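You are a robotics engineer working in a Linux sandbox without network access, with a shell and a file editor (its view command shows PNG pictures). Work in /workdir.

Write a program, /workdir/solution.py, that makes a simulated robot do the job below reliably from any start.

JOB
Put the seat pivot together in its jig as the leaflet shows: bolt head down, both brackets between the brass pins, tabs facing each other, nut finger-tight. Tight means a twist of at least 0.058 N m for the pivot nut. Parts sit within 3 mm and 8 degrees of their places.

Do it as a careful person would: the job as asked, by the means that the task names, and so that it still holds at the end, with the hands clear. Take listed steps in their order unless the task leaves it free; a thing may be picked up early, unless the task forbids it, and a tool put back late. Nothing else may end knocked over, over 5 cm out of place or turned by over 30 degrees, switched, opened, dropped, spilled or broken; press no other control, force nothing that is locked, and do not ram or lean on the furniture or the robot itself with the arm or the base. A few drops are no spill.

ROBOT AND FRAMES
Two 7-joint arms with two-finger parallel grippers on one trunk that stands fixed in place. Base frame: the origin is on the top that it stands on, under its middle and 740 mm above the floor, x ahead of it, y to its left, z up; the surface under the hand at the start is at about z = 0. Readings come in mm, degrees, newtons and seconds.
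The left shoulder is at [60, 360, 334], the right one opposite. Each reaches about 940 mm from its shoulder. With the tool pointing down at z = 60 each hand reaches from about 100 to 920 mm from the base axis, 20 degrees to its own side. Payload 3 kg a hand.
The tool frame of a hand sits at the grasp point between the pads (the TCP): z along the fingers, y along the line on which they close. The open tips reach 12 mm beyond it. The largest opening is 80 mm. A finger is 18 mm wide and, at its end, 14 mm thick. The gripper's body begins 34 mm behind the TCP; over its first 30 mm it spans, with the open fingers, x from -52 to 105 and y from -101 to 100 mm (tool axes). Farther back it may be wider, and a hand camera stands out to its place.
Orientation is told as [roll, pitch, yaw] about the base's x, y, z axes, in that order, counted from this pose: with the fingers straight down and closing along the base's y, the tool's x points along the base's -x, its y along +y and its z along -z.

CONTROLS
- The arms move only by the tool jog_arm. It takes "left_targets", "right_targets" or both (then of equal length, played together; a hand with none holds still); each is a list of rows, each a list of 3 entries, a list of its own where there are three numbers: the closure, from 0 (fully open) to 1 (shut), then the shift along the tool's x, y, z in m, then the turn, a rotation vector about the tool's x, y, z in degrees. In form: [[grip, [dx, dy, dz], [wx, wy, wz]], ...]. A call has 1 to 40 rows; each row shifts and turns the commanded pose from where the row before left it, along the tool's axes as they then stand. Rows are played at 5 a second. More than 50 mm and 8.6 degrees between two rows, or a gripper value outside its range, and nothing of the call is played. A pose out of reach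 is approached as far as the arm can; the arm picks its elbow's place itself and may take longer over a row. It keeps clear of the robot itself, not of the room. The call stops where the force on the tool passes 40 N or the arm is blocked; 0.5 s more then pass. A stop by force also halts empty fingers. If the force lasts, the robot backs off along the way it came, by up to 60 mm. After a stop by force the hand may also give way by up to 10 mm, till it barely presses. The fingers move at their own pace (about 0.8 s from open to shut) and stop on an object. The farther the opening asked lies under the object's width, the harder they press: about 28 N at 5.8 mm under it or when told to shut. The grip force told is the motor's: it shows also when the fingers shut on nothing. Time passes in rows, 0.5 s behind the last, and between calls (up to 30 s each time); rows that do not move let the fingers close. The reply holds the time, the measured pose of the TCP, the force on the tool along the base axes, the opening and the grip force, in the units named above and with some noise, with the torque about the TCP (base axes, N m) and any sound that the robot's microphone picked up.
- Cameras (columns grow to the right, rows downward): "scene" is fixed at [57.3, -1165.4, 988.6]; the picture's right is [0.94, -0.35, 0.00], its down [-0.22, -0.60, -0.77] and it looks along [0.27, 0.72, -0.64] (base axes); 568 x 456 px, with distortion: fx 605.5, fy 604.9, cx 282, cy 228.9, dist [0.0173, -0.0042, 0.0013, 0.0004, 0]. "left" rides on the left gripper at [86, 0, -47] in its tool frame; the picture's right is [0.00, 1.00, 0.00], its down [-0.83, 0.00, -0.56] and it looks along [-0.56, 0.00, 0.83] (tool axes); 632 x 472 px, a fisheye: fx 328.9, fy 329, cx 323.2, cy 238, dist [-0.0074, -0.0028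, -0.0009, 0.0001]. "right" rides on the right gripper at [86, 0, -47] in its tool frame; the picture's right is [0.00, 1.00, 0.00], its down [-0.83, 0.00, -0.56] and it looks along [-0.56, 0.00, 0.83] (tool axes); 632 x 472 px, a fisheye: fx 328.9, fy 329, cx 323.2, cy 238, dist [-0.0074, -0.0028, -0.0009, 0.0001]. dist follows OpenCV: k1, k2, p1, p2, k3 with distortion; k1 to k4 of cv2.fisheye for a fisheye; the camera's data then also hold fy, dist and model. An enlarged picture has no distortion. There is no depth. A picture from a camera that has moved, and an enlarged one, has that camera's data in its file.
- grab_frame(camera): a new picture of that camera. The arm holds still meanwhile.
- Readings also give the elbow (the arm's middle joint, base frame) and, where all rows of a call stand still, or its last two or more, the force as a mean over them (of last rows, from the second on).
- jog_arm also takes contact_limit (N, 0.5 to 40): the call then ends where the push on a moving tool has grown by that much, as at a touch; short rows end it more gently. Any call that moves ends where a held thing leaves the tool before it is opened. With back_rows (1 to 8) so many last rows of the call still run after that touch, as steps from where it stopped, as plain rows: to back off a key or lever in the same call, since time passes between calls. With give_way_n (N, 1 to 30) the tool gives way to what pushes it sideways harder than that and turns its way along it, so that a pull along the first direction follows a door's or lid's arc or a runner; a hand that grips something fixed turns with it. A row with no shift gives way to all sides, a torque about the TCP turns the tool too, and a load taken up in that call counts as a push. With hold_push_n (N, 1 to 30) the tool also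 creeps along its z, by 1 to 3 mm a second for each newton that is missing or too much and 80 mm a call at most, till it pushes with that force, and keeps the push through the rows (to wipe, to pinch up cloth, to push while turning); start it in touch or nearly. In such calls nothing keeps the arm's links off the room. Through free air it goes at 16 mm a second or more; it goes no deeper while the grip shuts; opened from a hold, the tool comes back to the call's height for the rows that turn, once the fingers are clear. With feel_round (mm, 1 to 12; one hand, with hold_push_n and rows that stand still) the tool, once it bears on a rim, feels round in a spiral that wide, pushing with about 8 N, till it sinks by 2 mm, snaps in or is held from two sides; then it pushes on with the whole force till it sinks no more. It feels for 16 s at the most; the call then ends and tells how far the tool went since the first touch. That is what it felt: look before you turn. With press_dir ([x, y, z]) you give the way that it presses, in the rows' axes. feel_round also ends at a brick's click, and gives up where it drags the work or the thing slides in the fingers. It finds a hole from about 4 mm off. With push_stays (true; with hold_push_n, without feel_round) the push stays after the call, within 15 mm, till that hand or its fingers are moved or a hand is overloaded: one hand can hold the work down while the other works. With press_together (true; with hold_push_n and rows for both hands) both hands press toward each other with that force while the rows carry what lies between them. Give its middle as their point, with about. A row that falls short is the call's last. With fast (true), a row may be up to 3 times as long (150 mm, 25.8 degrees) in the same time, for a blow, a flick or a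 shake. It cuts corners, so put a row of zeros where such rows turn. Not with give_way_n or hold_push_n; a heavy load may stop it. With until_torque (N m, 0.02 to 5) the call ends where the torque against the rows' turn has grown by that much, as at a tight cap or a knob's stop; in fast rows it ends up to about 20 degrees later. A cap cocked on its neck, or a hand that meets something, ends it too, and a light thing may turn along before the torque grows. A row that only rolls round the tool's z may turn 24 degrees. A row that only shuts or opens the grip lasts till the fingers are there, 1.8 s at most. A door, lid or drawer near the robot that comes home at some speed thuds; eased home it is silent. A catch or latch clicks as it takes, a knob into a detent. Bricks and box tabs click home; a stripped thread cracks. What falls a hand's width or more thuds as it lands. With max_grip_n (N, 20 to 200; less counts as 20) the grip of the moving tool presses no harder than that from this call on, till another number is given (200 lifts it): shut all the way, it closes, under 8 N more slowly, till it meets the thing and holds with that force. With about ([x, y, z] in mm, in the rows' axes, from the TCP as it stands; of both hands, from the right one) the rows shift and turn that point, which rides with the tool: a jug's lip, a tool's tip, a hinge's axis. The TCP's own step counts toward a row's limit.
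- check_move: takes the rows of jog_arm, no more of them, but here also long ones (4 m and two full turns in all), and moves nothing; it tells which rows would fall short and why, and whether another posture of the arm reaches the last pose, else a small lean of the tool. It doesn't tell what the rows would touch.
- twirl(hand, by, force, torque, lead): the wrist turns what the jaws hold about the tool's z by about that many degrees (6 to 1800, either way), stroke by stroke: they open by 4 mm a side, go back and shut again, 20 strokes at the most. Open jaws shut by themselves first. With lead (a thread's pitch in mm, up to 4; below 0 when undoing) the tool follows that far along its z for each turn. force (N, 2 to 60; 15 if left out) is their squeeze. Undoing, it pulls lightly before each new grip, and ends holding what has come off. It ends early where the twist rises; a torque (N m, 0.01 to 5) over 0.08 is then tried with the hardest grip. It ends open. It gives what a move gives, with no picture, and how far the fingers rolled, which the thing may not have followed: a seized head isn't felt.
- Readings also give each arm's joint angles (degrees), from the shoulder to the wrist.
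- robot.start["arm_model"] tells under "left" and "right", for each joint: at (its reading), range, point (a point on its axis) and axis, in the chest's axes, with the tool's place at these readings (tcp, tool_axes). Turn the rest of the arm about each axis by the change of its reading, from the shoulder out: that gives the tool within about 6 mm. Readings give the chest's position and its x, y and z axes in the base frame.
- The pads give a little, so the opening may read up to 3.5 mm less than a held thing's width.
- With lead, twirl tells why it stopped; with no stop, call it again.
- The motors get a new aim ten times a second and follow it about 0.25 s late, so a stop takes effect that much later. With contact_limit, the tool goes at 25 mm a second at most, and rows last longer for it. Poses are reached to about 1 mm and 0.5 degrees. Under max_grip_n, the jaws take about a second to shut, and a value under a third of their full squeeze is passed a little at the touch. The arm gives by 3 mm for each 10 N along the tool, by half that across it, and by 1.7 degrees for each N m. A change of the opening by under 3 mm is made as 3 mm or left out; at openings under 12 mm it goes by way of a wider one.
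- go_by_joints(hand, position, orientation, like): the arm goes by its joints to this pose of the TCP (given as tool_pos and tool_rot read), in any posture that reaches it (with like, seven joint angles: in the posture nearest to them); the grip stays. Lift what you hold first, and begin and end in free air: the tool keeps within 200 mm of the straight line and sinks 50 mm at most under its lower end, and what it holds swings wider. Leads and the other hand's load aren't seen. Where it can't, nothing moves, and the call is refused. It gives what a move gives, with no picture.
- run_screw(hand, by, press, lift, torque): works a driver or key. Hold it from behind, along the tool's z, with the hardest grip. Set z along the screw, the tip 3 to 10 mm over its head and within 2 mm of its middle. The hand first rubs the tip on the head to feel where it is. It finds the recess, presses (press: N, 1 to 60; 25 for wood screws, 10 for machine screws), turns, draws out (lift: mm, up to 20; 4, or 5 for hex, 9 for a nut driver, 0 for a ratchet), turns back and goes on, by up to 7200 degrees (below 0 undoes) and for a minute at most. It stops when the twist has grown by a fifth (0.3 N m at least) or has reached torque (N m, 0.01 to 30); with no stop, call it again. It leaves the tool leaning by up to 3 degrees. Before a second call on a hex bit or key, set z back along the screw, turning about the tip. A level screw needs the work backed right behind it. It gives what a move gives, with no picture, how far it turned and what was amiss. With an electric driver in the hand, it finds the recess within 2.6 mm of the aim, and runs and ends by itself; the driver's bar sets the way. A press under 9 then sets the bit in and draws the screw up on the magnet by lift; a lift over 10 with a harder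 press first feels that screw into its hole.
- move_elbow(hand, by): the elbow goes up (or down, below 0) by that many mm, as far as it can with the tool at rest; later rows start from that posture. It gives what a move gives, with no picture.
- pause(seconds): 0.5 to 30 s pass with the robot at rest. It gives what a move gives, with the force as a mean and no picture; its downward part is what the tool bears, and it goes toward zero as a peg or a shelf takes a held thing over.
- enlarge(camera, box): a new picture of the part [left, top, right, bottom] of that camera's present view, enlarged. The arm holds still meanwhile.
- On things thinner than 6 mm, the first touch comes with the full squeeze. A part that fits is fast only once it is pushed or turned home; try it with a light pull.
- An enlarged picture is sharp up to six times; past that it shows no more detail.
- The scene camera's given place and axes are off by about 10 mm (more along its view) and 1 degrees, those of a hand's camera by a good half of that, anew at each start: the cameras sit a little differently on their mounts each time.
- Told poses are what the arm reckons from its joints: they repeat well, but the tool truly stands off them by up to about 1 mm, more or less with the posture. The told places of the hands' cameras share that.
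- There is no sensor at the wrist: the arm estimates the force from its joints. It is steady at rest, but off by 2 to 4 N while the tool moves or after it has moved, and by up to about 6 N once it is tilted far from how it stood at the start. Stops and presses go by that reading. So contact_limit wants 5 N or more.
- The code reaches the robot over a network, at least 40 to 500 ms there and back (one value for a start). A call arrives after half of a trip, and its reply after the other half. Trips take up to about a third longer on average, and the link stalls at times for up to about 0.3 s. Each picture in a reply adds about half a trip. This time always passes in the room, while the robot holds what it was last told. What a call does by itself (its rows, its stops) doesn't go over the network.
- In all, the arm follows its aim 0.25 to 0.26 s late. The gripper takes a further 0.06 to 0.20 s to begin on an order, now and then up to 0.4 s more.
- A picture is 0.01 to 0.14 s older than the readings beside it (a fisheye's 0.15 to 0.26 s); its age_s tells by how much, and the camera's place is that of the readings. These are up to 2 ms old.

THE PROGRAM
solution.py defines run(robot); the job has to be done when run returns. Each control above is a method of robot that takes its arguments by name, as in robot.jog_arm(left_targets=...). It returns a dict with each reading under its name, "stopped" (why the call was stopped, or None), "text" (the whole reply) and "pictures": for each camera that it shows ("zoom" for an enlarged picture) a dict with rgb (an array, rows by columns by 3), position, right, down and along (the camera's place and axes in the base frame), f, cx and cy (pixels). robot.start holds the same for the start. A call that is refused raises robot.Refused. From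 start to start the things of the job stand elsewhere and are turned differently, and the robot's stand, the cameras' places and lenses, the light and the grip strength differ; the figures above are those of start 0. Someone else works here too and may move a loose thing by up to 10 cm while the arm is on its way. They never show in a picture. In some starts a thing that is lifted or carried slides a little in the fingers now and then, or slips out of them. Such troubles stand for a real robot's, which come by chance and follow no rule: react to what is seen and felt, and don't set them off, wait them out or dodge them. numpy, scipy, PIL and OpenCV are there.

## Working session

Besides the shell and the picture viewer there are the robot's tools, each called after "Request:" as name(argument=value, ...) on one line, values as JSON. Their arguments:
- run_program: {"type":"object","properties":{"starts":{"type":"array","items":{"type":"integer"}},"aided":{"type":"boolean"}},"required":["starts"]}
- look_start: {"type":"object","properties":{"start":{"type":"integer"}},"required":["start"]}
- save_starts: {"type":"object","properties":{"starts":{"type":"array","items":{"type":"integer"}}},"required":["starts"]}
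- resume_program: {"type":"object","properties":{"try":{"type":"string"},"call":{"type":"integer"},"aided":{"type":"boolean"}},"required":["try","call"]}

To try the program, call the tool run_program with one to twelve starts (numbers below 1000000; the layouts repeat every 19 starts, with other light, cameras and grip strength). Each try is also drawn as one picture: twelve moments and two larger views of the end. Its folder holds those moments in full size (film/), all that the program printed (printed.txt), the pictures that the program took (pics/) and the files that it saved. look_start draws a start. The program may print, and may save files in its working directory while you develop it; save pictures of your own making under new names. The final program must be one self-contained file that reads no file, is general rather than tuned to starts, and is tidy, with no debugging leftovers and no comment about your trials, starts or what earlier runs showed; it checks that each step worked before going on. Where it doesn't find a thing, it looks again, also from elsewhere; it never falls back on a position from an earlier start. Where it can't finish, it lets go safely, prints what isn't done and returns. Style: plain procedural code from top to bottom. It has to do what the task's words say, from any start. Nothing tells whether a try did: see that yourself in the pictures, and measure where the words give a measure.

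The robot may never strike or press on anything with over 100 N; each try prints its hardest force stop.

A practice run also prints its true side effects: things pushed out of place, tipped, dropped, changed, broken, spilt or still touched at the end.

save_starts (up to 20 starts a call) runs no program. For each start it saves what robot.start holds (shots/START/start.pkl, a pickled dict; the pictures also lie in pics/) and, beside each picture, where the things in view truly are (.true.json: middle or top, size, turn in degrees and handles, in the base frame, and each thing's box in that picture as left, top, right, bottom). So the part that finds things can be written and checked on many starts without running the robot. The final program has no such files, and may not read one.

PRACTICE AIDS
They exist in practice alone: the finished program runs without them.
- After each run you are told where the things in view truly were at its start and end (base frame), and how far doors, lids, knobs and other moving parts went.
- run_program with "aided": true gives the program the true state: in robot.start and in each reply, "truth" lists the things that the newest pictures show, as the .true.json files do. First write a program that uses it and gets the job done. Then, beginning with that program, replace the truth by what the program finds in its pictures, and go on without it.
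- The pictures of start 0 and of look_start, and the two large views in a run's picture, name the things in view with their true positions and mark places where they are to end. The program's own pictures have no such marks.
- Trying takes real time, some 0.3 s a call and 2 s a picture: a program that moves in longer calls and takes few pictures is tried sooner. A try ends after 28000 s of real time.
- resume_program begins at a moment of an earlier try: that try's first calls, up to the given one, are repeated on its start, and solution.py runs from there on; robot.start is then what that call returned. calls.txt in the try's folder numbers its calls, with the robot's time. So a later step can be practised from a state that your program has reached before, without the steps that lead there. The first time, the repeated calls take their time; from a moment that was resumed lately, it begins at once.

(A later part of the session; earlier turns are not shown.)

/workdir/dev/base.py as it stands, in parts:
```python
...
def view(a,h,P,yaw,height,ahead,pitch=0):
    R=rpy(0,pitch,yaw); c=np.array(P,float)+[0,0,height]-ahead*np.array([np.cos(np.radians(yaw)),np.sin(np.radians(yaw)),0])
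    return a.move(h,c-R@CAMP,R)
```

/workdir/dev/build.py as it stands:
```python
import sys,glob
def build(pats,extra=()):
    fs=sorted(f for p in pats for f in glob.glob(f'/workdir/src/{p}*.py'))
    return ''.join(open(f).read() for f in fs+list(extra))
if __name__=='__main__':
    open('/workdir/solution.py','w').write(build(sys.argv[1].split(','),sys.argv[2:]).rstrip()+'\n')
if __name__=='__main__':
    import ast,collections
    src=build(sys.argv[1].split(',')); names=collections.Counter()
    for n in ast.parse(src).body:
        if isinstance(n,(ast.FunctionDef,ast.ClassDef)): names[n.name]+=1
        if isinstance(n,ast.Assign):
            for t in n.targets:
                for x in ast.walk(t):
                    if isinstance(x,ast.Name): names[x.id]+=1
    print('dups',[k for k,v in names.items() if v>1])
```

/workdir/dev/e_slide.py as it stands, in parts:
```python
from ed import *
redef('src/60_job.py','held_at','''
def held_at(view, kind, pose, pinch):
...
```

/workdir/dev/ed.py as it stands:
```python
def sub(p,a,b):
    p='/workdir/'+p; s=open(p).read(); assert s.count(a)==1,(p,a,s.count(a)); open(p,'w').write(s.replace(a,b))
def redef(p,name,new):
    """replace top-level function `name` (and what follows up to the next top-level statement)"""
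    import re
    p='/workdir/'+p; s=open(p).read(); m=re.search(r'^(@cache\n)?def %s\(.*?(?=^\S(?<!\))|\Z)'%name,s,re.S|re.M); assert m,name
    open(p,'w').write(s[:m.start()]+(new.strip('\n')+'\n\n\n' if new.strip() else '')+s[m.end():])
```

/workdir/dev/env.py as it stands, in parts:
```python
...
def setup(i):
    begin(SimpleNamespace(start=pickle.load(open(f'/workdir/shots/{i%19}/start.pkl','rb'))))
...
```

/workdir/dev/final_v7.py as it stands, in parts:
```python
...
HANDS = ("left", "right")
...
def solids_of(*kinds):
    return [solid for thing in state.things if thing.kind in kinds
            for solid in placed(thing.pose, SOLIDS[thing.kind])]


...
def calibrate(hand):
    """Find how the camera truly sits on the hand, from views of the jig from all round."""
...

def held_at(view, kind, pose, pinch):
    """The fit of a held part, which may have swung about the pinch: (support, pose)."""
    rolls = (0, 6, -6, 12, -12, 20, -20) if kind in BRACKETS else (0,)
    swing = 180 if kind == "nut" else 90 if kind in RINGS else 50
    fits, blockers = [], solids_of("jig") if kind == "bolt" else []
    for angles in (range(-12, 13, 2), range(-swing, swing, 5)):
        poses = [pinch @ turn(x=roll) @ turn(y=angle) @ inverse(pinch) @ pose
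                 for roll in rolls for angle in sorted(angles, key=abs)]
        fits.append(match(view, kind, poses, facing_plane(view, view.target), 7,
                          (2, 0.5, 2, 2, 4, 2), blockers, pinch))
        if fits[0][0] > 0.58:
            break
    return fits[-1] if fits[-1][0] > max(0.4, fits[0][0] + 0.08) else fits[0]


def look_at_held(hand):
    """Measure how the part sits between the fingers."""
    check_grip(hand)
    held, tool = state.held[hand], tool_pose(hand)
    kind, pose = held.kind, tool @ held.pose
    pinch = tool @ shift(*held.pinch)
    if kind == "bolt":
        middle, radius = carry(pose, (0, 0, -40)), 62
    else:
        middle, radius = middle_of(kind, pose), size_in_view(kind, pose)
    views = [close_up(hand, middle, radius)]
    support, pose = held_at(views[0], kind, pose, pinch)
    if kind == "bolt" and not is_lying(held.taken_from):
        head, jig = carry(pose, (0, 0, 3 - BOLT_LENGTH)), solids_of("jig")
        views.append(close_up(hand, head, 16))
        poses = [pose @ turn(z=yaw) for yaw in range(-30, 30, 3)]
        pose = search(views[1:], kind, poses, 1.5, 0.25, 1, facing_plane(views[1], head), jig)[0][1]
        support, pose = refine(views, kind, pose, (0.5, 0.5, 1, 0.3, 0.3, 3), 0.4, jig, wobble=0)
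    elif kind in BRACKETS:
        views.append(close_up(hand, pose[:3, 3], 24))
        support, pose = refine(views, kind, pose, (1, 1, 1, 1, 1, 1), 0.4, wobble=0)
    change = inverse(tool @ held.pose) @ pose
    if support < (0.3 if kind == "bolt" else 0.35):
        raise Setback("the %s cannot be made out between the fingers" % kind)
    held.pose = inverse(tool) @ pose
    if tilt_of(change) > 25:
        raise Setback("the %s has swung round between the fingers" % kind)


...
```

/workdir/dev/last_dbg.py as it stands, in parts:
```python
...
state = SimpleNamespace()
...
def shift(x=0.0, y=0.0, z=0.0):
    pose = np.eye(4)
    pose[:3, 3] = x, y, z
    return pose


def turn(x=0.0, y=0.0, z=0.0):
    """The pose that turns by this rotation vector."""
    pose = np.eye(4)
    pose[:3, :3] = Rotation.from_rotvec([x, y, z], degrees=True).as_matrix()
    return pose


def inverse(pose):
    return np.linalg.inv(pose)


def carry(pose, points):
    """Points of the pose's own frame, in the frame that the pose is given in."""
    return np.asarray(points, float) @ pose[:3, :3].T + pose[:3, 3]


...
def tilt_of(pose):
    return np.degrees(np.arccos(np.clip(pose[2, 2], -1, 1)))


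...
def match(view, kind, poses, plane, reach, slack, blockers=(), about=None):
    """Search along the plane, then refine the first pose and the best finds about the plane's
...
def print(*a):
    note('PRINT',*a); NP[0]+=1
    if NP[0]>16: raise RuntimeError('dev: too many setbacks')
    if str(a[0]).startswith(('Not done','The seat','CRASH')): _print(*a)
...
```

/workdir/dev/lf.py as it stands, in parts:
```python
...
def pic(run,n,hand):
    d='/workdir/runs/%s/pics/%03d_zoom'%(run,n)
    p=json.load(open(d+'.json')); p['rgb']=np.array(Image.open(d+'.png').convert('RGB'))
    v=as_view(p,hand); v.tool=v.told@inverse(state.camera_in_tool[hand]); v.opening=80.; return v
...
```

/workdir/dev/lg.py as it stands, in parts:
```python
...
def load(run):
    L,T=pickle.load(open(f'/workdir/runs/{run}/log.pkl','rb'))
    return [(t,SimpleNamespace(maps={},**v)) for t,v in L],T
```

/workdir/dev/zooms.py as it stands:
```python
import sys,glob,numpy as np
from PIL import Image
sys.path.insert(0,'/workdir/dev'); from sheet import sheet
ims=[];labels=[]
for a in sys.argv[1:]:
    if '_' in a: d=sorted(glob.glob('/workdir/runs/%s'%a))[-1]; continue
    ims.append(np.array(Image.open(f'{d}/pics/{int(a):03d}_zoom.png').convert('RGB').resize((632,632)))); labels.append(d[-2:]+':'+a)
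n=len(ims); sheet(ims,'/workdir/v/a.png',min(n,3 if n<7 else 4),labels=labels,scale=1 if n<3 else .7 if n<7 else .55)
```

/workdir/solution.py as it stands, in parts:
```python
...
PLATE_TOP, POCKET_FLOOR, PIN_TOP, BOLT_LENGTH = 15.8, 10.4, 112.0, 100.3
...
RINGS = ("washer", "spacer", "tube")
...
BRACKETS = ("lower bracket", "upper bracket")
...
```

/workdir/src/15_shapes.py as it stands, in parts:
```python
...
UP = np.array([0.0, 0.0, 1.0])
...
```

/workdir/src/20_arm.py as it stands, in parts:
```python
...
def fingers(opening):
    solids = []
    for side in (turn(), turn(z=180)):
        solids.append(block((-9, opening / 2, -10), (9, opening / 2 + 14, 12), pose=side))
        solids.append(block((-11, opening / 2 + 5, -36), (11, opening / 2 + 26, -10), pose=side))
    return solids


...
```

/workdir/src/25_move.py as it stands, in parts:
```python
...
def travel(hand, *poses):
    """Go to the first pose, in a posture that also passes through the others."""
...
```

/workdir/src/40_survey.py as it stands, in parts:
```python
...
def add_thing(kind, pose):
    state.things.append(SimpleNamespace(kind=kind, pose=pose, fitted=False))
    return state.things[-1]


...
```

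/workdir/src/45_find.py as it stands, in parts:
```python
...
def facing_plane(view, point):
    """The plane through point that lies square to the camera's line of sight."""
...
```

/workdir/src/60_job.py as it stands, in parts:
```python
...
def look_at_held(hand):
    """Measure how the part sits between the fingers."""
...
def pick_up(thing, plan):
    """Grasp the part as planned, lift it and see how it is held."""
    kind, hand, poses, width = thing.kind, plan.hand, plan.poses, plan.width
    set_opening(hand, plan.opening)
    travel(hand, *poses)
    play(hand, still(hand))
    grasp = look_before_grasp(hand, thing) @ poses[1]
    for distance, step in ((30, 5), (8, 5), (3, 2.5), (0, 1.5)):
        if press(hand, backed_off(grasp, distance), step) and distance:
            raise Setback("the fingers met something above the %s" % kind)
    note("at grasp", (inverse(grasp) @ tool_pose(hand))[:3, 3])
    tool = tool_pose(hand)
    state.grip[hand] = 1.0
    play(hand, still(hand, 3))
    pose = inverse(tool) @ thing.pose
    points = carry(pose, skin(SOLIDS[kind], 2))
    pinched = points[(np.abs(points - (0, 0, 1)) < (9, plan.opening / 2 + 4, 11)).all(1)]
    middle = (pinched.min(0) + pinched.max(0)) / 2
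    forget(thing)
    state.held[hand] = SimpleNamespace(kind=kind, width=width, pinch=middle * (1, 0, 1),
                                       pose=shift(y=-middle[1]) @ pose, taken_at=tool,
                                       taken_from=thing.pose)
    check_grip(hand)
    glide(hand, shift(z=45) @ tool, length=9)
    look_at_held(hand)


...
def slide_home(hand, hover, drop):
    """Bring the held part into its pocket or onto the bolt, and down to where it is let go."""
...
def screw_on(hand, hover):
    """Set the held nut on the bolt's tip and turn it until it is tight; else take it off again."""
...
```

View /workdir/v/a.png

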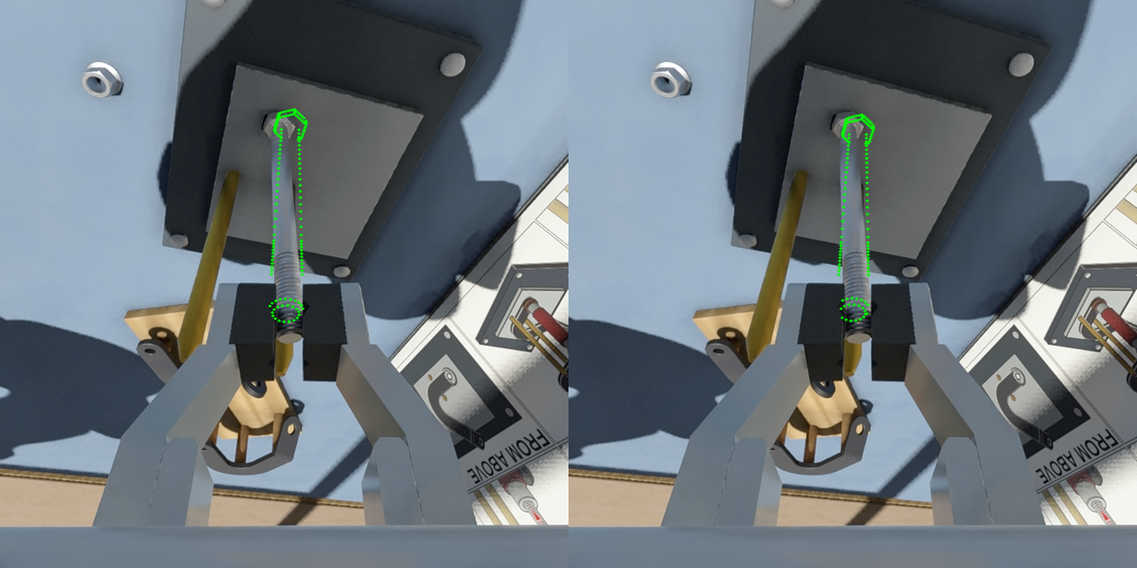

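```bash
cd /workdir/dev; cat > e_slide2.py <<'E'
from ed import *
sub('src/60_job.py','''    travel(hand, *poses)
    entry = screw_on(hand, poses[0]) if kind == "nut" else slide_home(hand, poses[0], drop)
''','''    # The bolt is kept higher, so that it still hangs free if it has slid down in the fingers.
    hover = shift(z=12 * (kind == "bolt")) @ poses[0]
    travel(hand, hover, poses[1])
    entry = screw_on(hand, hover) if kind == "nut" else slide_home(hand, hover, drop)
''')
E
python3 e_slide2.py; cat > t_slide.py <<'E'
from lf import *
env.check_grip=lambda h:None
def held_views(run):
    N=sorted(int(os.path.basename(f).split('_')[0]) for f in glob.glob('/workdir/runs/%s/pics/*_zoom.png'%run))[22:40]
    J={n:json.load(open('/workdir/runs/%s/pics/%03d_zoom.json'%(run,n))) for n in N}
    return [(n,n+1) for n in N if n+1 in J and 370<J[n]['f']<420 and J[n+1]['f']>1900][:2]
def go(i):
    run='056_start%d'%i; setup(i); state.things=[]; add_thing('jig',shift(0,2000)); out=[]
    for ids in held_views(run):
        V=[pic(run,n,'left') for n in ids]
        for v in V: v.opening=7.8
        tool=V[0].tool; env.tool_pose=lambda h:tool
        def cu(h,p,r): v=next(it); v.target=p; return v
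        env.close_up=cu
        if tilt_of(tool)<170: continue
        V[0].target=tool[:3,3]-24*UP
        pose=shift(*tool[:3,3]+16*UP); s,pose=match(V[0],'bolt',[pose@turn(z=a) for a in range(0,60,10)],facing_plane(V[0],V[0].target),9,(3,3,3,1,2,5),[],tool)
        res=[]
        for slide in (0,5,10,16,22):
            it=iter(V); guess=shift(z=slide)@pose
            state.held['left']=SimpleNamespace(kind='bolt',width=8,pinch=np.array([0,0,1.]),pose=inverse(tool)@guess,taken_from=pose)
            try: look_at_held('left'); res.append(round(float(np.linalg.norm(carry(tool@state.held['left'].pose,(0,0,-100))-carry(pose,(0,0,-100)))),1))
            except Setback: res.append('x')
        out.append((ids[0],round(s,2),res))
    return i,out
if __name__=='__main__':
    with Pool(2) as P:
        for r in P.map(go,range(122,134),1): print(r)
E
time python3 t_slide.py
```

```text
(122, [(121, 0.59, [0.1, 0.2, 0.2, 0.2, 0.2]), (129, 0.57, [0.2, 2.4, 0.2, 0.9, 0.2])])
(123, [(129, 0.45, [5.8, 6.0, 5.9, 6.0, 6.0])])
(124, [(118, 0.0, ['x', 'x', 'x', 'x', 'x']), (124, 0.0, ['x', 'x', 'x', 'x', 'x'])])
(125, [(151, 0.0, ['x', 'x', 'x', 'x', 'x']), (156, 0.0, ['x', 'x', 'x', 'x', 'x'])])
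(126, [(122, 0.0, ['x', 'x', 'x', 'x', 'x'])])
(127, [(117, 0.0, ['x', 'x', 'x', 'x', 'x']), (123, 0.0, ['x', 'x', 'x', 'x', 'x'])])
(128, [(123, 0.0, ['x', 'x', 'x', 'x', 'x']), (131, 0.0, ['x', 'x', 'x', 'x', 'x'])])
(129, [(124, 0.0, ['x', 'x', 'x', 'x', 'x']), (129, 0.0, ['x', 'x', 'x', 'x', 'x'])])
(130, [])
(131, [(119, 0.0, ['x', 'x', 'x', 'x', 'x']), (124, 0.0, ['x', 'x', 'x', 'x', 'x'])])
(132, [])
(133, [(119, 0.0, ['x', 'x', 'x', 'x', 'x']), (125, 0.0, ['x', 'x', 'x', 'x', 'x'])])
real	0m23.513s
user	0m41.846s
sys	0m0.724s
```

```bash
cd /workdir/dev; sed -i "s/^def go(i):/TP=env.tool_pose\ndef go(i):\n    env.tool_pose=TP/" t_slide.py; time python3 t_slide.py
```

```text
(122, [(121, 0.59, [0.1, 0.2, 0.2, 0.2, 0.2]), (129, 0.57, [0.2, 2.4, 0.2, 0.9, 0.2])])
(123, [(129, 0.45, [5.8, 6.0, 5.9, 6.0, 6.0])])
(124, [(118, 0.44, [0.6, 4.4, 4.8, 9.8, 2.5]), (124, 0.46, [1.6, 3.3, 6.4, 10.4, 1.0])])
(125, [(151, 0.43, [1.3, 1.5, 2.9, 1.1, 1.3]), (156, 0.54, [0.2, 0.3, 1.5, 14.3, 0.2])])
(126, [(122, 0.53, [1.0, 0.9, 0.4, 5.8, 0.7])])
(127, [(117, 0.5, [1.7, 1.8, 1.7, 0.2, 'x']), (123, 0.54, [0.2, 2.5, 3.2, 0.2, 0.2])])
(128, [(123, 0.62, [0.2, 0.3, 0.1, 0.1, 0.2]), (131, 0.61, [0.1, 0.3, 0.1, 0.1, 0.1])])
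(129, [(124, 0.57, [0.2, 3.3, 0.2, 0.3, 0.2]), (129, 0.49, [0.3, 0.6, 15.8, 0.3, 0.3])])
(130, [])
(131, [(119, 0.59, [0.3, 0.3, 0.2, 0.2, 0.3]), (124, 0.25, ['x', 'x', 'x', 'x', 'x'])])
(132, [])
(133, [(119, 0.62, [0.1, 0.3, 0.1, 0.0, 0.0]), (125, 0.58, [0.2, 0.8, 5.5, 0.4, 2.2])])
real	0m59.412s
user	1m47.839s
sys	0m0.298s
```

```bash
cd /workdir/dev; cat > t_slide2.py <<'E'
from lf import *
from t_slide import held_views
TP=env.tool_pose; NEW=env.held_at
src=open('final_v7.py').read(); a=src.index('def held_at'); exec(src[a:src.index('def look_at_held')].replace('def held_at','def OLD'))
def PER(view,kind,pose,pinch,bias=0.03):
    blockers=solids_of('jig')
    def fit(angles,slide,reach):
        poses=[pinch@turn(y=a)@inverse(pinch)@shift(z=-slide)@pose for a in sorted(angles,key=abs)]
        return match(view,kind,poses,facing_plane(view,view.target),reach,(2,.5,2,2,4,2),blockers,pinch)
    first=fit(range(-12,13,2),0,7)
    fits=[fit(range(-12,13,2),s,2) for s in range(3,27,3)]+[fit(range(-50,50,5),0,7)]
    best=max(fits,key=lambda f:f[0])
    return best if best[0]>max(.4,first[0]+bias) else first
JIG={122:(370,-180),123:(320,-80),128:(320,-180),129:(320,-180),131:(370,-180)}
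def go(i):
    env.tool_pose=TP; run='056_start%d'%i; setup(i); state.things=[]; add_thing('jig',shift(*JIG.get(i,(370,-130)))@turn(z=-90)); out=[]
    N=sorted(int(os.path.basename(f).split('_')[0]) for f in glob.glob('/workdir/runs/%s/pics/*_zoom.png'%run))[12:22]
    it0=iter(N); env.go_to_look=lambda *a,**k:None; env.close_up=lambda hand,*a:pic(run,next(it0),hand)
    for h in HANDS: calibrate(h)
    for ids in held_views(run):
        if (i,ids[0])==(131,124): continue
        def cu(h,p,r): v=next(it); v.target=p; return v
        env.close_up=cu; best=None
        for hand in HANDS:
            V=[pic(run,n,hand) for n in ids]
            for v in V: v.opening=7.8
            tool=V[0].tool; V[0].target=tool[:3,3]-24*UP; pose=shift(*tool[:3,3]+16*UP)
            s,pose=match(V[0],'bolt',[pose@turn(z=a) for a in range(0,60,10)],facing_plane(V[0],V[0].target),4,(2,2,2,1,2,5),[],tool)
            c=s-.05*np.linalg.norm((inverse(tool)@pose)[:2,3])
            if best is None or c>best[0]: best=(c,hand,V,tool,pose)
        c,hand,V,tool,pose=best; env.tool_pose=lambda h:tool
        if tilt_of(tool)<170: continue
        def look(f,guess):
            nonlocal it
            it=iter(V); env.held_at=f
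            state.held[hand]=SimpleNamespace(kind='bolt',width=8,pinch=np.array([0,0,1.]),pose=inverse(tool)@guess,taken_from=pose)
            try: look_at_held(hand); return tool@state.held[hand].pose
            except Setback: return None
        it=None; pose=look(OLD,pose); row=[]
        for f in (OLD,NEW,PER):
            P=[look(f,shift(z=s)@pose) for s in (0,3,6,10,16,22)]
            row.append(' '.join('x' if p is None else '%.1f'%np.linalg.norm((carry(p,(0,0,-100))-carry(pose,(0,0,-100)))[:2]) for p in P))
        out.append('%d:%d  '%(i,ids[0])+'  |  '.join(row))
    return '\n'.join(out)
if __name__=='__main__':
    with Pool(2) as P:
        for r in P.map(go,(122,123,124,125,126,127,128,129,131,133),1): print(r)
E
time python3 t_slide2.py
```

```text
122:121  0.0 0.0 0.5 2.8 5.3 6.8  |  0.0 0.0 0.5 0.0 0.0 0.0  |  0.0 0.0 0.0 0.0 0.0 0.0
122:129  0.0 0.1 1.0 4.8 x x  |  0.0 0.1 0.0 0.1 x x  |  0.0 0.1 0.0 0.0 0.0 0.0
123:129  0.0 0.1 1.0 1.9 3.9 x  |  0.0 0.1 0.0 0.1 0.0 0.0  |  0.0 0.1 0.0 0.0 0.0 0.0
124:118  0.0 0.0 0.8 2.0 x x  |  0.0 0.0 0.0 0.0 0.0 0.0  |  0.0 0.0 0.0 0.0 0.0 0.0
124:124  0.0 1.1 0.9 4.3 x x  |  0.0 1.1 0.9 0.0 0.0 1.2  |  0.0 0.0 0.0 0.0 0.0 0.0
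125:151  0.0 1.1 0.6 2.2 4.6 x  |  0.0 1.1 0.6 0.0 0.0 0.0  |  0.0 0.0 0.0 0.0 0.0 0.0
125:156  0.0 0.1 0.9 5.2 6.8 x  |  0.0 0.1 0.9 0.9 0.0 0.0  |  0.0 0.1 0.1 0.0 0.0 0.0
126:122  0.1 0.1 6.3 0.4 2.8 10.9  |  0.1 0.1 0.9 0.4 2.8 1.4  |  0.1 0.1 0.1 0.4 0.1 0.1
127:117  0.0 1.8 0.8 2.5 x x  |  0.0 1.8 0.8 0.0 0.0 0.0  |  0.0 0.0 0.0 0.0 0.0 0.0
127:123  0.0 0.0 0.1 x 7.0 x  |  0.0 0.0 0.1 0.0 0.1 0.0  |  0.0 0.0 0.1 0.0 0.0 0.0
128:123  0.0 0.1 0.1 2.0 x x  |  0.0 0.1 0.1 0.0 0.1 0.0  |  0.0 0.1 0.0 0.0 0.0 0.0
128:131  0.0 0.0 3.1 2.9 4.8 x  |  0.0 0.0 0.0 0.1 0.0 0.0  |  0.0 0.0 0.0 0.0 0.0 0.0
129:124  0.0 2.3 3.0 3.5 1.9 11.3  |  0.0 0.1 3.0 0.1 0.1 0.1  |  0.0 0.1 0.1 0.0 0.1 0.0
129:129  0.0 0.1 2.1 9.4 4.1 x  |  0.0 0.1 0.1 9.4 0.2 0.2  |  0.0 0.1 0.0 0.1 0.0 0.1
131:119  0.0 0.0 3.4 1.7 5.0 x  |  0.0 0.0 0.0 0.0 0.0 0.0  |  0.0 0.0 0.0 0.0 0.0 0.0
133:119  0.0 0.0 0.5 1.0 3.8 6.4  |  0.0 0.0 0.5 0.0 0.0 0.0  |  0.0 0.0 0.0 0.0 0.0 0.0
133:125  0.0 1.7 0.9 2.6 2.7 x  |  0.0 1.7 0.9 0.7 2.7 x  |  0.0 0.0 0.0 0.1 0.0 0.0
real	5m21.642s
user	9m44.956s
sys	0m1.107s
```

```bash
cd /workdir/dev; cat > e_slide3.py <<'E'
from ed import *
redef('src/60_job.py','held_at','''
def held_at(view, kind, pose, pinch):
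    """The fit of a held part, as (support, pose). It may have swung about the pinch, and the
    bolt may have slid down while it hung free."""
    rolls = (0, 6, -6, 12, -12, 20, -20) if kind in BRACKETS else (0,)
    swing = 180 if kind == "nut" else 90 if kind in RINGS else 50
    slight, wide = range(-12, 13, 2), range(-swing, swing, 5)
    slides, blockers, fits = [], [], []
    if kind == "bolt":
        slides = np.arange(3, min(27, carry(pose, (0, 0, -BOLT_LENGTH))[2] - PLATE_TOP), 3)
        blockers = solids_of("jig")
    cases = [(0, slight, 0, 7), *[(0.03, slight, slide, 2) for slide in slides], (0.08, wide, 0, 7)]
    for doubt, angles, slide, reach in cases:
        if angles is wide and fits[0][0] > 0.58:
            break
        poses = [pinch @ turn(x=roll) @ turn(y=angle) @ inverse(pinch) @ shift(z=-slide) @ pose
                 for roll in rolls for angle in sorted(angles, key=abs)]
        support, found = match(view, kind, poses, facing_plane(view, view.target), reach,
                               (2, 0.5, 2, 2, 4, 2), blockers, pinch)
        if not fits or support > 0.4:
            fits.append((support - doubt, support, found))
    return max(fits, key=lambda fit: fit[0])[1:]
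''')
E
python3 e_slide3.py; sed -i 's/for f in (OLD,NEW,PER):/for f in (NEW,):/; s/(122,123,124,125,126,127,128,129,131,133)/(122,126,129,133)/' t_slide2.py; time python3 t_slide2.py; cd ..; python3 dev/final.py; cp solution.py dev/final_v8.py; diff dev/final_v7.py solution.py | grep -c '^[<>]'
```

```text
122:121  0.0 0.0 0.0 0.0 0.0 0.0
122:129  0.0 0.1 0.0 0.0 0.0 0.0
126:122  0.1 0.1 0.1 0.4 0.1 0.1
129:124  0.0 0.1 0.1 0.0 0.1 0.0
129:129  0.0 0.1 0.0 0.1 0.0 0.1
133:119  0.0 0.0 0.0 0.0 0.0 0.0
133:125  0.0 0.0 0.0 0.1 0.0 0.0
2682 lines; 0 over 100; max 100 False
32
real	1m25.231s
user	2m25.268s
sys	0m0.586s
```

```bash
cd /workdir; grep -n "#" solution.py | cut -c1-150 | head -70; python3 -c "import ast;ast.parse(open('solution.py').read())"; grep -n -i "start [0-9]\|trial\|earlier\|debug\|truth" solution.py
```

```text
20:# What the program knows: the robot, its last readings and the things it has seen.
36:# ---------------------------------------------------------------- geometry
150:# ---------------------------------------------------------------- shapes of the things
151:#
152:# Each kind of thing has SOLIDS, to keep clear of, and EDGES, to be found in pictures.
153:# A row of edges holds a point, the tangent there, the normals of the two faces that
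154:# meet there, and 1 if it shows only as the outline of a round face.
239:# The brackets: a strip that runs from the pivot hole along x, bends round to the left and
240:# ends in a tab. The origin is in the middle of the hole.
278:# The jig's origin is on the table under the pocket, with x towards the pins.
305:# The bolt's origin is in the middle of its tip, and its head lies towards -z.
341:# ---------------------------------------------------------------- the arms
627:# ---------------------------------------------------------------- moving
787:# ---------------------------------------------------------------- pictures
789:# Where the wanted view is out of reach: (more distance, least slant, the tool's lean).
902:# ---------------------------------------------------------------- measuring in pictures
1133:# ---------------------------------------------------------------- the work place
1282:# ---------------------------------------------------------------- finding the parts
1763:# ---------------------------------------------------------------- choosing a grasp
1764:#
1765:# A hold is (drawback, pose of the tool in the part's frame, width between the fingers).
2002:    # Close to an arm's foot, a finger may have to sweep the part to the middle as they shut.
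2128:# ---------------------------------------------------------------- picking up
2238:# ---------------------------------------------------------------- putting in place
2349:        # A ring that binds must be pushed on: drawing it back would lift the bolt.
2495:    # The bolt is kept higher, so that it still hangs free if it has slid down in the fingers.
2521:# ---------------------------------------------------------------- the job
589:    for trial in range(1200):
590:        own, other = trees[trial % 2], trees[1 - trial % 2]
593:        aim += random.normal(0, 25 * min(1, trial / 20), 7)
607:    whole = (own[-1] + rest[::-1])[::-1 if trial % 2 else 1]
```

Request:
run_program(starts=[131,134,135,136,137,138,139,140,141,142,143,144])

```text
start 131: the program ran to its end; ended at 947 s after 458 calls; force stops 0; side effects: none; picture: runs/057_start131/film.png
truly, at the start (base frame, mm): pivot bolt middle [322.0, 180.0, 58.0], turned -78.0 degrees; lower hinge bracket middle [371.0, -406.0, 36.0], turned -63.0 degrees; leather pivot washer middle [277.0, 171.0, 18.0], turned -78.0 degrees; pivot spacer middle [449.0, -14.0, 6.0], turned 49.0 degrees; pivot tube middle [426.0, 89.0, 24.0], turned -47.0 degrees; pivot spacer middle [546.0, 86.0, 6.0], turned 115.0 degrees; leather pivot washer middle [289.0, 117.0, 18.0], turned -78.0 degrees; upper hinge bracket middle [430.0, -521.0, 31.0], turned -63.0 degrees; pivot nut middle [283.0, -186.0, 5.0], turned 19.0 degrees; leaflet middle [627.0, -206.0, 133.0], turned -92.0 degrees
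truly, at the end (base frame, mm): pivot bolt middle [370.0, -180.0, 61.0], turned -152.0 degrees; lower hinge bracket middle [408.0, -212.0, 32.0], turned -89.0 degrees; leather pivot washer middle [370.0, -180.0, 23.0], turned -140.0 degrees; pivot spacer middle [371.0, -180.0, 89.0], turned 58.0 degrees; pivot tube middle [370.0, -180.0, 60.0], turned 10.0 degrees; pivot spacer middle [370.0, -180.0, 30.0], turned -154.0 degrees; leather pivot washer middle [370.0, -180.0, 97.0], turned -20.0 degrees; upper hinge bracket middle [408.0, -213.0, 88.0], turned -91.0 degrees; pivot nut middle [370.0, -180.0, 108.0], turned -36.0 degrees
Setback with the spacer: the spacer is no longer where it was
The seat pivot is assembled and its nut is tight.

start 134: the program ran to its end; ended at 1019 s after 503 calls; force stops 0; side effects: none; picture: runs/057_start134/film.png
truly, at the start (base frame, mm): pivot bolt middle [345.0, 169.0, 58.0], turned -116.0 degrees; lower hinge bracket middle [246.0, -337.0, 36.0], turned -107.0 degrees; leather pivot washer middle [303.0, 189.0, 18.0], turned -116.0 degrees; pivot spacer middle [241.0, 311.0, 6.0], turned 7.0 degrees; pivot tube middle [144.0, -134.0, 24.0], turned -67.0 degrees; leather pivot washer middle [280.0, 140.0, 18.0], turned -116.0 degrees; upper hinge bracket middle [190.0, -561.0, 4.0], turned 49.0 degrees; leaflet middle [488.0, -266.0, 133.0], turned -92.0 degrees
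truly, at the end (base frame, mm): pivot bolt middle [270.0, -130.0, 61.0], turned 148.0 degrees; lower hinge bracket middle [308.0, -162.0, 32.0], turned -89.0 degrees; leather pivot washer middle [270.0, -130.0, 97.0], turned -162.0 degrees; pivot spacer middle [270.0, -130.0, 30.0], turned 39.0 degrees; pivot tube middle [270.0, -130.0, 60.0], turned -143.0 degrees; pivot spacer middle [270.0, -130.0, 89.0], turned -73.0 degrees; leather pivot washer middle [270.0, -130.0, 23.0], turned -24.0 degrees; upper hinge bracket middle [307.0, -164.0, 88.0], turned -91.0 degrees; pivot nut middle [270.0, -130.0, 108.0], turned -45.0 degrees
Setback with the upper bracket: the right hand did not get there: stopped in row 6 (right hand): the held thing left the tool; the commanded pose is now the measured one
The seat pivot is assembled and its nut is tight.

start 135: the program ran to its end; ended at 1085 s after 510 calls; force stops 0; side effects: none; picture: runs/057_start135/film.png
truly, at the start (base frame, mm): pivot bolt middle [240.0, 185.0, 58.0], turned -63.0 degrees; lower hinge bracket middle [307.0, -368.0, 36.0], turned -103.0 degrees; leather pivot washer middle [199.0, 164.0, 18.0], turned -63.0 degrees; pivot spacer middle [310.0, 97.0, 14.0], turned 8.0 degrees; pivot tube middle [432.0, -191.0, 11.0], turned -87.0 degrees; pivot spacer middle [392.0, 38.0, 6.0], turned 79.0 degrees; leather pivot washer middle [224.0, 115.0, 18.0], turned -63.0 degrees; upper hinge bracket middle [285.0, -521.0, 10.0], turned 118.0 degrees; pivot nut middle [409.0, -27.0, 5.0], turned -131.0 degrees; leaflet middle [586.0, -179.0, 133.0], turned -89.0 degrees; hardware board middle [256.0, 109.0, 15.0], turned -63.0 degrees; bracket rest middle [281.0, -433.0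, 21.0], turned -103.0 degrees
truly, at the end (base frame, mm): pivot bolt middle [320.0, -130.0, 61.0], turned -92.0 degrees; lower hinge bracket middle [358.0, -162.0, 32.0], turned -89.0 degrees; leather pivot washer middle [320.0, -130.0, 97.0], turned -143.0 degrees; pivot spacer middle [320.0, -130.0, 89.0], turned 21.0 degrees; pivot tube middle [320.0, -130.0, 60.0], turned 135.0 degrees; pivot spacer middle [320.0, -130.0, 30.0], turned 137.0 degrees; leather pivot washer middle [320.0, -130.0, 23.0], turned -123.0 degrees; upper hinge bracket middle [357.0, -164.0, 88.0], turned -91.0 degrees; pivot nut middle [320.0, -130.0, 108.0], turned -164.0 degrees
Moving the tube to a better place
Setback with the tube: the left arm was stopped: stopped (left hand): the held thing left the tool; the commanded pose is now the measured one
The seat pivot is assembled and its nut is tight.

start 136: the program ran to its end; ended at 848 s after 438 calls; force stops 0; side effects: none; picture: runs/057_start136/film.png
truly, at the start (base frame, mm): pivot bolt middle [335.0, 134.0, 58.0], turned -87.0 degrees; lower hinge bracket middle [318.0, -360.0, 36.0], turned -105.0 degrees; leather pivot washer middle [289.0, 132.0, 18.0], turned -87.0 degrees; pivot spacer middle [313.0, -254.0, 6.0], turned 118.0 degrees; pivot tube middle [509.0, 130.0, 24.0], turned 135.0 degrees; pivot spacer middle [469.0, 135.0, 6.0], turned 179.0 degrees; leather pivot washer middle [292.0, 77.0, 18.0], turned -87.0 degrees; upper hinge bracket middle [284.0, -486.0, 31.0], turned -105.0 degrees; pivot nut middle [441.0, 12.0, 5.0], turned -9.0 degrees; leaflet middle [591.0, -240.0, 133.0], turned -95.0 degrees
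truly, at the end (base frame, mm): pivot bolt middle [370.0, -130.0, 61.0], turned -151.0 degrees; lower hinge bracket middle [408.0, -162.0, 32.0], turned -89.0 degrees; leather pivot washer middle [371.0, -130.0, 97.0], turned -12.0 degrees; pivot tube middle [370.0, -130.0, 60.0], turned 55.0 degrees; pivot spacer middle [370.0, -130.0, 89.0], turned 118.0 degrees; leather pivot washer middle [370.0, -130.0, 23.0], turned -157.0 degrees; upper hinge bracket middle [408.0, -163.0, 88.0], turned -90.0 degrees; pivot nut middle [370.0, -130.0, 108.0], turned -38.0 degrees
The seat pivot is assembled and its nut is tight.

start 137: the program ran to its end; ended at 919 s after 448 calls; force stops 0; side effects: none; picture: runs/057_start137/film.png
truly, at the start (base frame, mm): pivot bolt middle [390.0, 195.0, 58.0], turned -90.0 degrees; lower hinge bracket middle [440.0, -341.0, 36.0], turned -71.0 degrees; leather pivot washer middle [344.0, 195.0, 18.0], turned -90.0 degrees; pivot spacer middle [432.0, 292.0, 6.0], turned -171.0 degrees; pivot tube middle [208.0, 12.0, 24.0], turned -71.0 degrees; pivot spacer middle [220.0, -149.0, 6.0], turned 80.0 degrees; leather pivot washer middle [344.0, 140.0, 18.0], turned -90.0 degrees; upper hinge bracket middle [513.0, -537.0, 8.0], turned -1.0 degrees; pivot nut middle [280.0, -49.0, 5.0], turned 56.0 degrees; leaflet middle [658.0, -198.0, 133.0], turned -89.0 degrees; bracket rest middle [454.0, -410.0, 21.0], turned -71.0 degrees
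truly, at the end (base frame, mm): pivot bolt middle [370.0, -130.0, 61.0], turned -152.0 degrees; lower hinge bracket middle [408.0, -162.0, 32.0], turned -89.0 degrees; leather pivot washer middle [370.0, -130.0, 23.0], turned -168.0 degrees; pivot spacer middle [370.0, -130.0, 89.0], turned -115.0 degrees; pivot tube middle [370.0, -130.0, 60.0], turned -151.0 degrees; leather pivot washer middle [370.0, -130.0, 97.0], turned -3.0 degrees; upper hinge bracket middle [407.0, -163.0, 88.0], turned -91.0 degrees; pivot nut middle [370.0, -130.0, 108.0], turned 20.0 degrees
The seat pivot is assembled and its nut is tight.

start 138: the program ran to its end; ended at 839 s after 443 calls; force stops 0; side effects: none; picture: runs/057_start138/film.png
truly, at the start (base frame, mm): pivot bolt middle [236.0, 174.0, 58.0], turned -62.0 degrees; lower hinge bracket middle [370.0, -349.0, 36.0], turned -102.0 degrees; leather pivot washer middle [196.0, 153.0, 18.0], turned -62.0 degrees; pivot spacer middle [285.0, -189.0, 6.0], turned -171.0 degrees; pivot tube middle [462.0, -109.0, 24.0], turned 0.0 degrees; pivot spacer middle [460.0, -20.0, 6.0], turned 132.0 degrees; leather pivot washer middle [221.0, 104.0, 18.0], turned -62.0 degrees; upper hinge bracket middle [314.0, -536.0, 8.0], turned -50.0 degrees; pivot nut middle [313.0, 33.0, 13.0], turned -140.0 degrees; leaflet middle [621.0, -56.0, 133.0], turned -81.0 degrees
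truly, at the end (base frame, mm): pivot bolt middle [370.0, -130.0, 61.0], turned 27.0 degrees; lower hinge bracket middle [408.0, -162.0, 32.0], turned -89.0 degrees; leather pivot washer middle [370.0, -130.0, 23.0], turned -19.0 degrees; pivot tube middle [370.0, -130.0, 60.0], turned -52.0 degrees; pivot spacer middle [370.0, -130.0, 89.0], turned 67.0 degrees; leather pivot washer middle [370.0, -130.0, 97.0], turned -18.0 degrees; upper hinge bracket middle [407.0, -164.0, 88.0], turned -91.0 degrees; pivot nut middle [370.0, -130.0, 108.0], turned -158.0 degrees
The seat pivot is assembled and its nut is tight.

start 139: the program ran to its end; ended at 1205 s after 540 calls; force stops 0; side effects: none; picture: runs/057_start139/film.png
truly, at the start (base frame, mm): pivot bolt middle [291.0, 81.0, 58.0], turned -106.0 degrees; lower hinge bracket middle [389.0, -347.0, 36.0], turned -107.0 degrees; leather pivot washer middle [247.0, 94.0, 18.0], turned -106.0 degrees; pivot spacer middle [191.0, -95.0, 9.0], turned -17.0 degrees; pivot tube middle [484.0, -139.0, 11.0], turned 90.0 degrees; pivot spacer middle [501.0, 147.0, 6.0], turned -3.0 degrees; leather pivot washer middle [231.0, 42.0, 18.0], turned -106.0 degrees; upper hinge bracket middle [360.0, -476.0, 7.0], turned 60.0 degrees; pivot nut middle [258.0, -45.0, 13.0], turned -106.0 degrees; leaflet middle [604.0, -200.0, 133.0], turned -93.0 degrees; bracket rest middle [359.0, -410.0, 21.0], turned -107.0 degrees
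truly, at the end (base frame, mm): pivot bolt middle [370.0, -130.0, 61.0], turned 148.0 degrees; leather pivot washer middle [370.0, -130.0, 97.0], turned -154.0 degrees; pivot spacer middle [370.0, -130.0, 89.0], turned 110.0 degrees; pivot tube middle [370.0, -130.0, 60.0], turned -86.0 degrees; pivot spacer middle [370.0, -130.0, 30.0], turned 51.0 degrees; upper hinge bracket middle [407.0, -164.0, 88.0], turned -91.0 degrees; pivot nut middle [370.0, -130.0, 108.0], turned -96.0 degrees
Drawing the tube out into the open
Moving the tube to a better place
The seat pivot is assembled and its nut is tight.

start 140: the program ran to its end; ended at 904 s after 455 calls; force stops 0; side effects: none; picture: runs/057_start140/film.png
truly, at the start (base frame, mm): pivot bolt middle [284.0, 224.0, 58.0], turned -81.0 degrees; lower hinge bracket middle [351.0, -316.0, 36.0], turned -97.0 degrees; leather pivot washer middle [239.0, 217.0, 18.0], turned -81.0 degrees; pivot spacer middle [426.0, 165.0, 6.0], turned -161.0 degrees; pivot tube middle [427.0, 74.0, 24.0], turned -155.0 degrees; pivot spacer middle [545.0, 157.0, 6.0], turned 107.0 degrees; leather pivot washer middle [248.0, 163.0, 18.0], turned -81.0 degrees; upper hinge bracket middle [343.0, -449.0, 11.0], turned 27.0 degrees; pivot nut middle [320.0, 53.0, 13.0], turned 39.0 degrees; leaflet middle [661.0, -92.0, 133.0], turned -88.0 degrees
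truly, at the end (base frame, mm): pivot bolt middle [370.0, -130.0, 61.0], turned -152.0 degrees; lower hinge bracket middle [408.0, -162.0, 32.0], turned -89.0 degrees; leather pivot washer middle [370.0, -130.0, 23.0], turned -136.0 degrees; pivot spacer middle [370.0, -130.0, 89.0], turned 137.0 degrees; pivot tube middle [370.0, -130.0, 60.0], turned 146.0 degrees; pivot spacer middle [370.0, -130.0, 30.0], turned 47.0 degrees; leather pivot washer middle [370.0, -130.0, 97.0], turned -141.0 degrees; upper hinge bracket middle [407.0, -163.0, 88.0], turned -91.0 degrees; pivot nut middle [370.0, -130.0, 108.0], turned -39.0 degrees
Setback with the spacer: the spacer is no longer where it was
The seat pivot is assembled and its nut is tight.

start 141: the program ran to its end; ended at 998 s after 472 calls; force stops 0; side effects: none; picture: runs/057_start141/film.png
truly, at the start (base frame, mm): pivot bolt middle [327.0, 118.0, 58.0], turned -60.0 degrees; lower hinge bracket middle [333.0, -400.0, 36.0], turned -94.0 degrees; leather pivot washer middle [287.0, 95.0, 18.0], turned -60.0 degrees; pivot spacer middle [241.0, -172.0, 6.0], turned 10.0 degrees; pivot tube middle [388.0, -142.0, 34.0], turned 124.0 degrees; pivot spacer middle [475.0, -119.0, 6.0], turned -55.0 degrees; leather pivot washer middle [314.0, 47.0, 18.0], turned -60.0 degrees; upper hinge bracket middle [352.0, -608.0, 6.0], turned 152.0 degrees; pivot nut middle [395.0, 7.0, 13.0], turned -60.0 degrees; leaflet middle [618.0, -166.0, 133.0], turned -96.0 degrees; hardware board middle [347.0, 43.0, 15.0], turned -60.0 degrees
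truly, at the end (base frame, mm): pivot bolt middle [370.0, -180.0, 61.0], turned -153.0 degrees; lower hinge bracket middle [408.0, -213.0, 32.0], turned -90.0 degrees; leather pivot washer middle [370.0, -180.0, 23.0], turned -149.0 degrees; pivot spacer middle [370.0, -180.0, 30.0], turned 71.0 degrees; pivot tube middle [370.0, -180.0, 60.0], turned 15.0 degrees; pivot spacer middle [370.0, -180.0, 89.0], turned -11.0 degrees; leather pivot washer middle [370.0, -180.0, 97.0], turned -20.0 degrees; upper hinge bracket middle [407.0, -214.0, 88.0], turned -92.0 degrees; pivot nut middle [370.0, -180.0, 108.0], turned -98.0 degrees
Trying another view: the left arm may not go there
The seat pivot is assembled and its nut is tight.

start 142: the program ran to its end; ended at 968 s after 473 calls; force stops 0; side effects: none; picture: runs/057_start142/film.png
truly, at the start (base frame, mm): pivot bolt middle [267.0, 292.0, 58.0], turned -69.0 degrees; lower hinge bracket middle [276.0, -300.0, 36.0], turned -110.0 degrees; leather pivot washer middle [225.0, 275.0, 18.0], turned -69.0 degrees; pivot spacer middle [447.0, -45.0, 6.0], turned -77.0 degrees; pivot tube middle [283.0, -64.0, 34.0], turned -60.0 degrees; pivot spacer middle [449.0, 75.0, 6.0], turned -135.0 degrees; leather pivot washer middle [245.0, 224.0, 18.0], turned -69.0 degrees; upper hinge bracket middle [216.0, -498.0, 7.0], turned 112.0 degrees; pivot nut middle [367.0, 27.0, 5.0], turned -98.0 degrees; leaflet middle [586.0, -138.0, 133.0], turned -93.0 degrees
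truly, at the end (base frame, mm): pivot bolt middle [320.0, -80.0, 61.0], turned -152.0 degrees; lower hinge bracket middle [358.0, -112.0, 32.0], turned -89.0 degrees; leather pivot washer middle [320.0, -80.0, 23.0], turned -147.0 degrees; pivot spacer middle [320.0, -80.0, 89.0], turned -20.0 degrees; pivot tube middle [320.0, -80.0, 60.0], turned -166.0 degrees; pivot spacer middle [320.0, -80.0, 30.0], turned 166.0 degrees; leather pivot washer middle [320.0, -80.0, 97.0], turned -145.0 degrees; upper hinge bracket middle [357.0, -113.0, 88.0], turned -91.0 degrees; pivot nut middle [320.0, -80.0, 108.0], turned -99.0 degrees
The seat pivot is assembled and its nut is tight.

start 143: the program ran to its end; ended at 874 s after 450 calls; force stops 0; side effects: none; picture: runs/057_start143/film.png
truly, at the start (base frame, mm): pivot bolt middle [374.0, 240.0, 58.0], turned -94.0 degrees; lower hinge bracket middle [302.0, -348.0, 36.0], turned -100.0 degrees; leather pivot washer middle [328.0, 243.0, 18.0], turned -94.0 degrees; pivot spacer middle [228.0, 104.0, 6.0], turned 14.0 degrees; pivot tube middle [126.0, 158.0, 24.0], turned 177.0 degrees; pivot spacer middle [470.0, 112.0, 6.0], turned -23.0 degrees; leather pivot washer middle [325.0, 188.0, 18.0], turned -94.0 degrees; upper hinge bracket middle [299.0, -603.0, 3.0], turned -176.0 degrees; pivot nut middle [387.0, 78.0, 13.0], turned -59.0 degrees; leaflet middle [595.0, -234.0, 133.0], turned -90.0 degrees
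truly, at the end (base frame, mm): pivot bolt middle [370.0, -130.0, 61.0], turned -149.0 degrees; lower hinge bracket middle [408.0, -162.0, 32.0], turned -89.0 degrees; leather pivot washer middle [370.0, -130.0, 23.0], turned -17.0 degrees; pivot spacer middle [370.0, -130.0, 30.0], turned 75.0 degrees; pivot tube middle [370.0, -130.0, 60.0], turned -79.0 degrees; pivot spacer middle [370.0, -130.0, 89.0], turned 32.0 degrees; leather pivot washer middle [370.0, -130.0, 97.0], turned -35.0 degrees; upper hinge bracket middle [408.0, -162.0, 88.0], turned -89.0 degrees; pivot nut middle [370.0, -130.0, 108.0], turned -37.0 degrees
Setback with the spacer: the spacer is no longer where it was
The seat pivot is assembled and its nut is tight.

start 144: the program ran to its end; ended at 962 s after 534 calls; force stops 0; side effects: none; picture: runs/057_start144/film.png
truly, at the start (base frame, mm): pivot bolt middle [406.0, 190.0, 58.0], turned -89.0 degrees; lower hinge bracket middle [429.0, -387.0, 36.0], turned -72.0 degrees; leather pivot washer middle [360.0, 190.0, 18.0], turned -89.0 degrees; pivot spacer middle [393.0, 292.0, 6.0], turned 129.0 degrees; pivot tube middle [188.0, 164.0, 24.0], turned 40.0 degrees; pivot spacer middle [334.0, -148.0, 16.0], turned 147.0 degrees; leather pivot washer middle [361.0, 135.0, 18.0], turned -89.0 degrees; upper hinge bracket middle [489.0, -514.0, 26.0], turned -103.0 degrees; pivot nut middle [273.0, -58.0, 5.0], turned -156.0 degrees; leaflet middle [626.0, -78.0, 133.0], turned -100.0 degrees; hardware board middle [387.0, 115.0, 15.0], turned -89.0 degrees
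truly, at the end (base frame, mm): pivot bolt middle [370.0, -130.0, 61.0], turned -152.0 degrees; lower hinge bracket middle [408.0, -162.0, 32.0], turned -89.0 degrees; leather pivot washer middle [370.0, -130.0, 97.0], turned -150.0 degrees; pivot spacer middle [370.0, -130.0, 30.0], turned 66.0 degrees; pivot tube middle [370.0, -130.0, 60.0], turned 92.0 degrees; pivot spacer middle [370.0, -130.0, 89.0], turned -23.0 degrees; leather pivot washer middle [370.0, -130.0, 23.0], turned -164.0 degrees; upper hinge bracket middle [407.0, -163.0, 88.0], turned -91.0 degrees; pivot nut middle [370.0, -130.0, 108.0], turned -159.0 degrees
Moving the spacer to a better place
Setback with the tube: the right hand did not get there: stopped in row 5 (right hand): the held thing left the tool; the commanded pose is now the measured one
Setback with the tube: the right arm was stopped: stopped (right hand): the held thing left the tool; the commanded pose is now the measured one
The seat pivot is assembled and its nut is tight.
```

```bash
cd /workdir; cmp solution.py runs/057_start144/solution.py && echo "solution.py is the tested file"
grep -i -h "hardest\|force" runs/057_start*/printed.txt | head -3
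last(){ ls runs/057_start$1/pics/*_zoom.png | sed 's/.*\///; s/_zoom.png//' | sort -n | tail -$2 | head -1; }
python3 dev/zooms.py 057_start139 $(last 139 4) 057_start136 $(last 136 4) 057_start138 $(last 138 4)
```

```text
solution.py is the tested file
```

View /workdir/v/a.png

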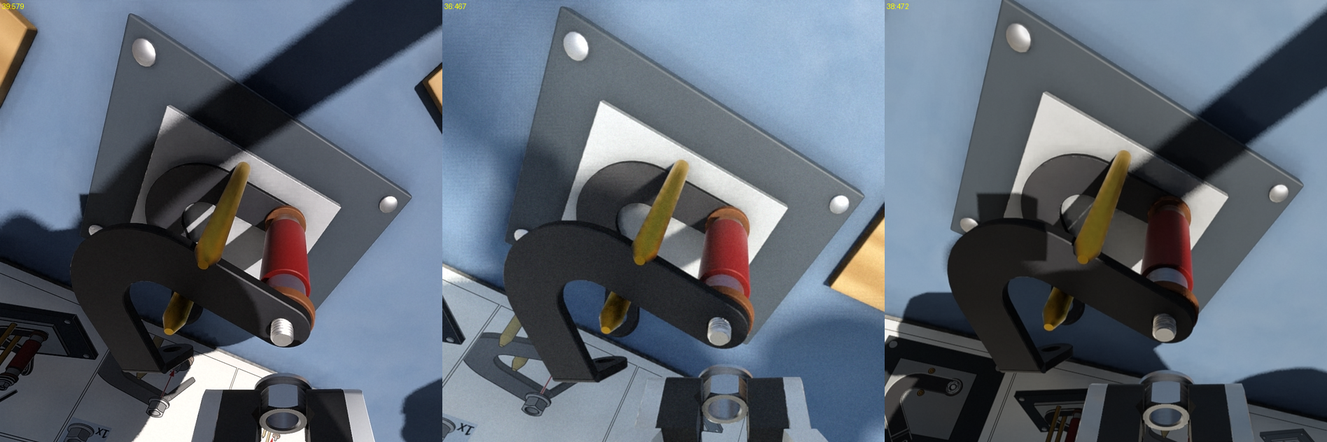

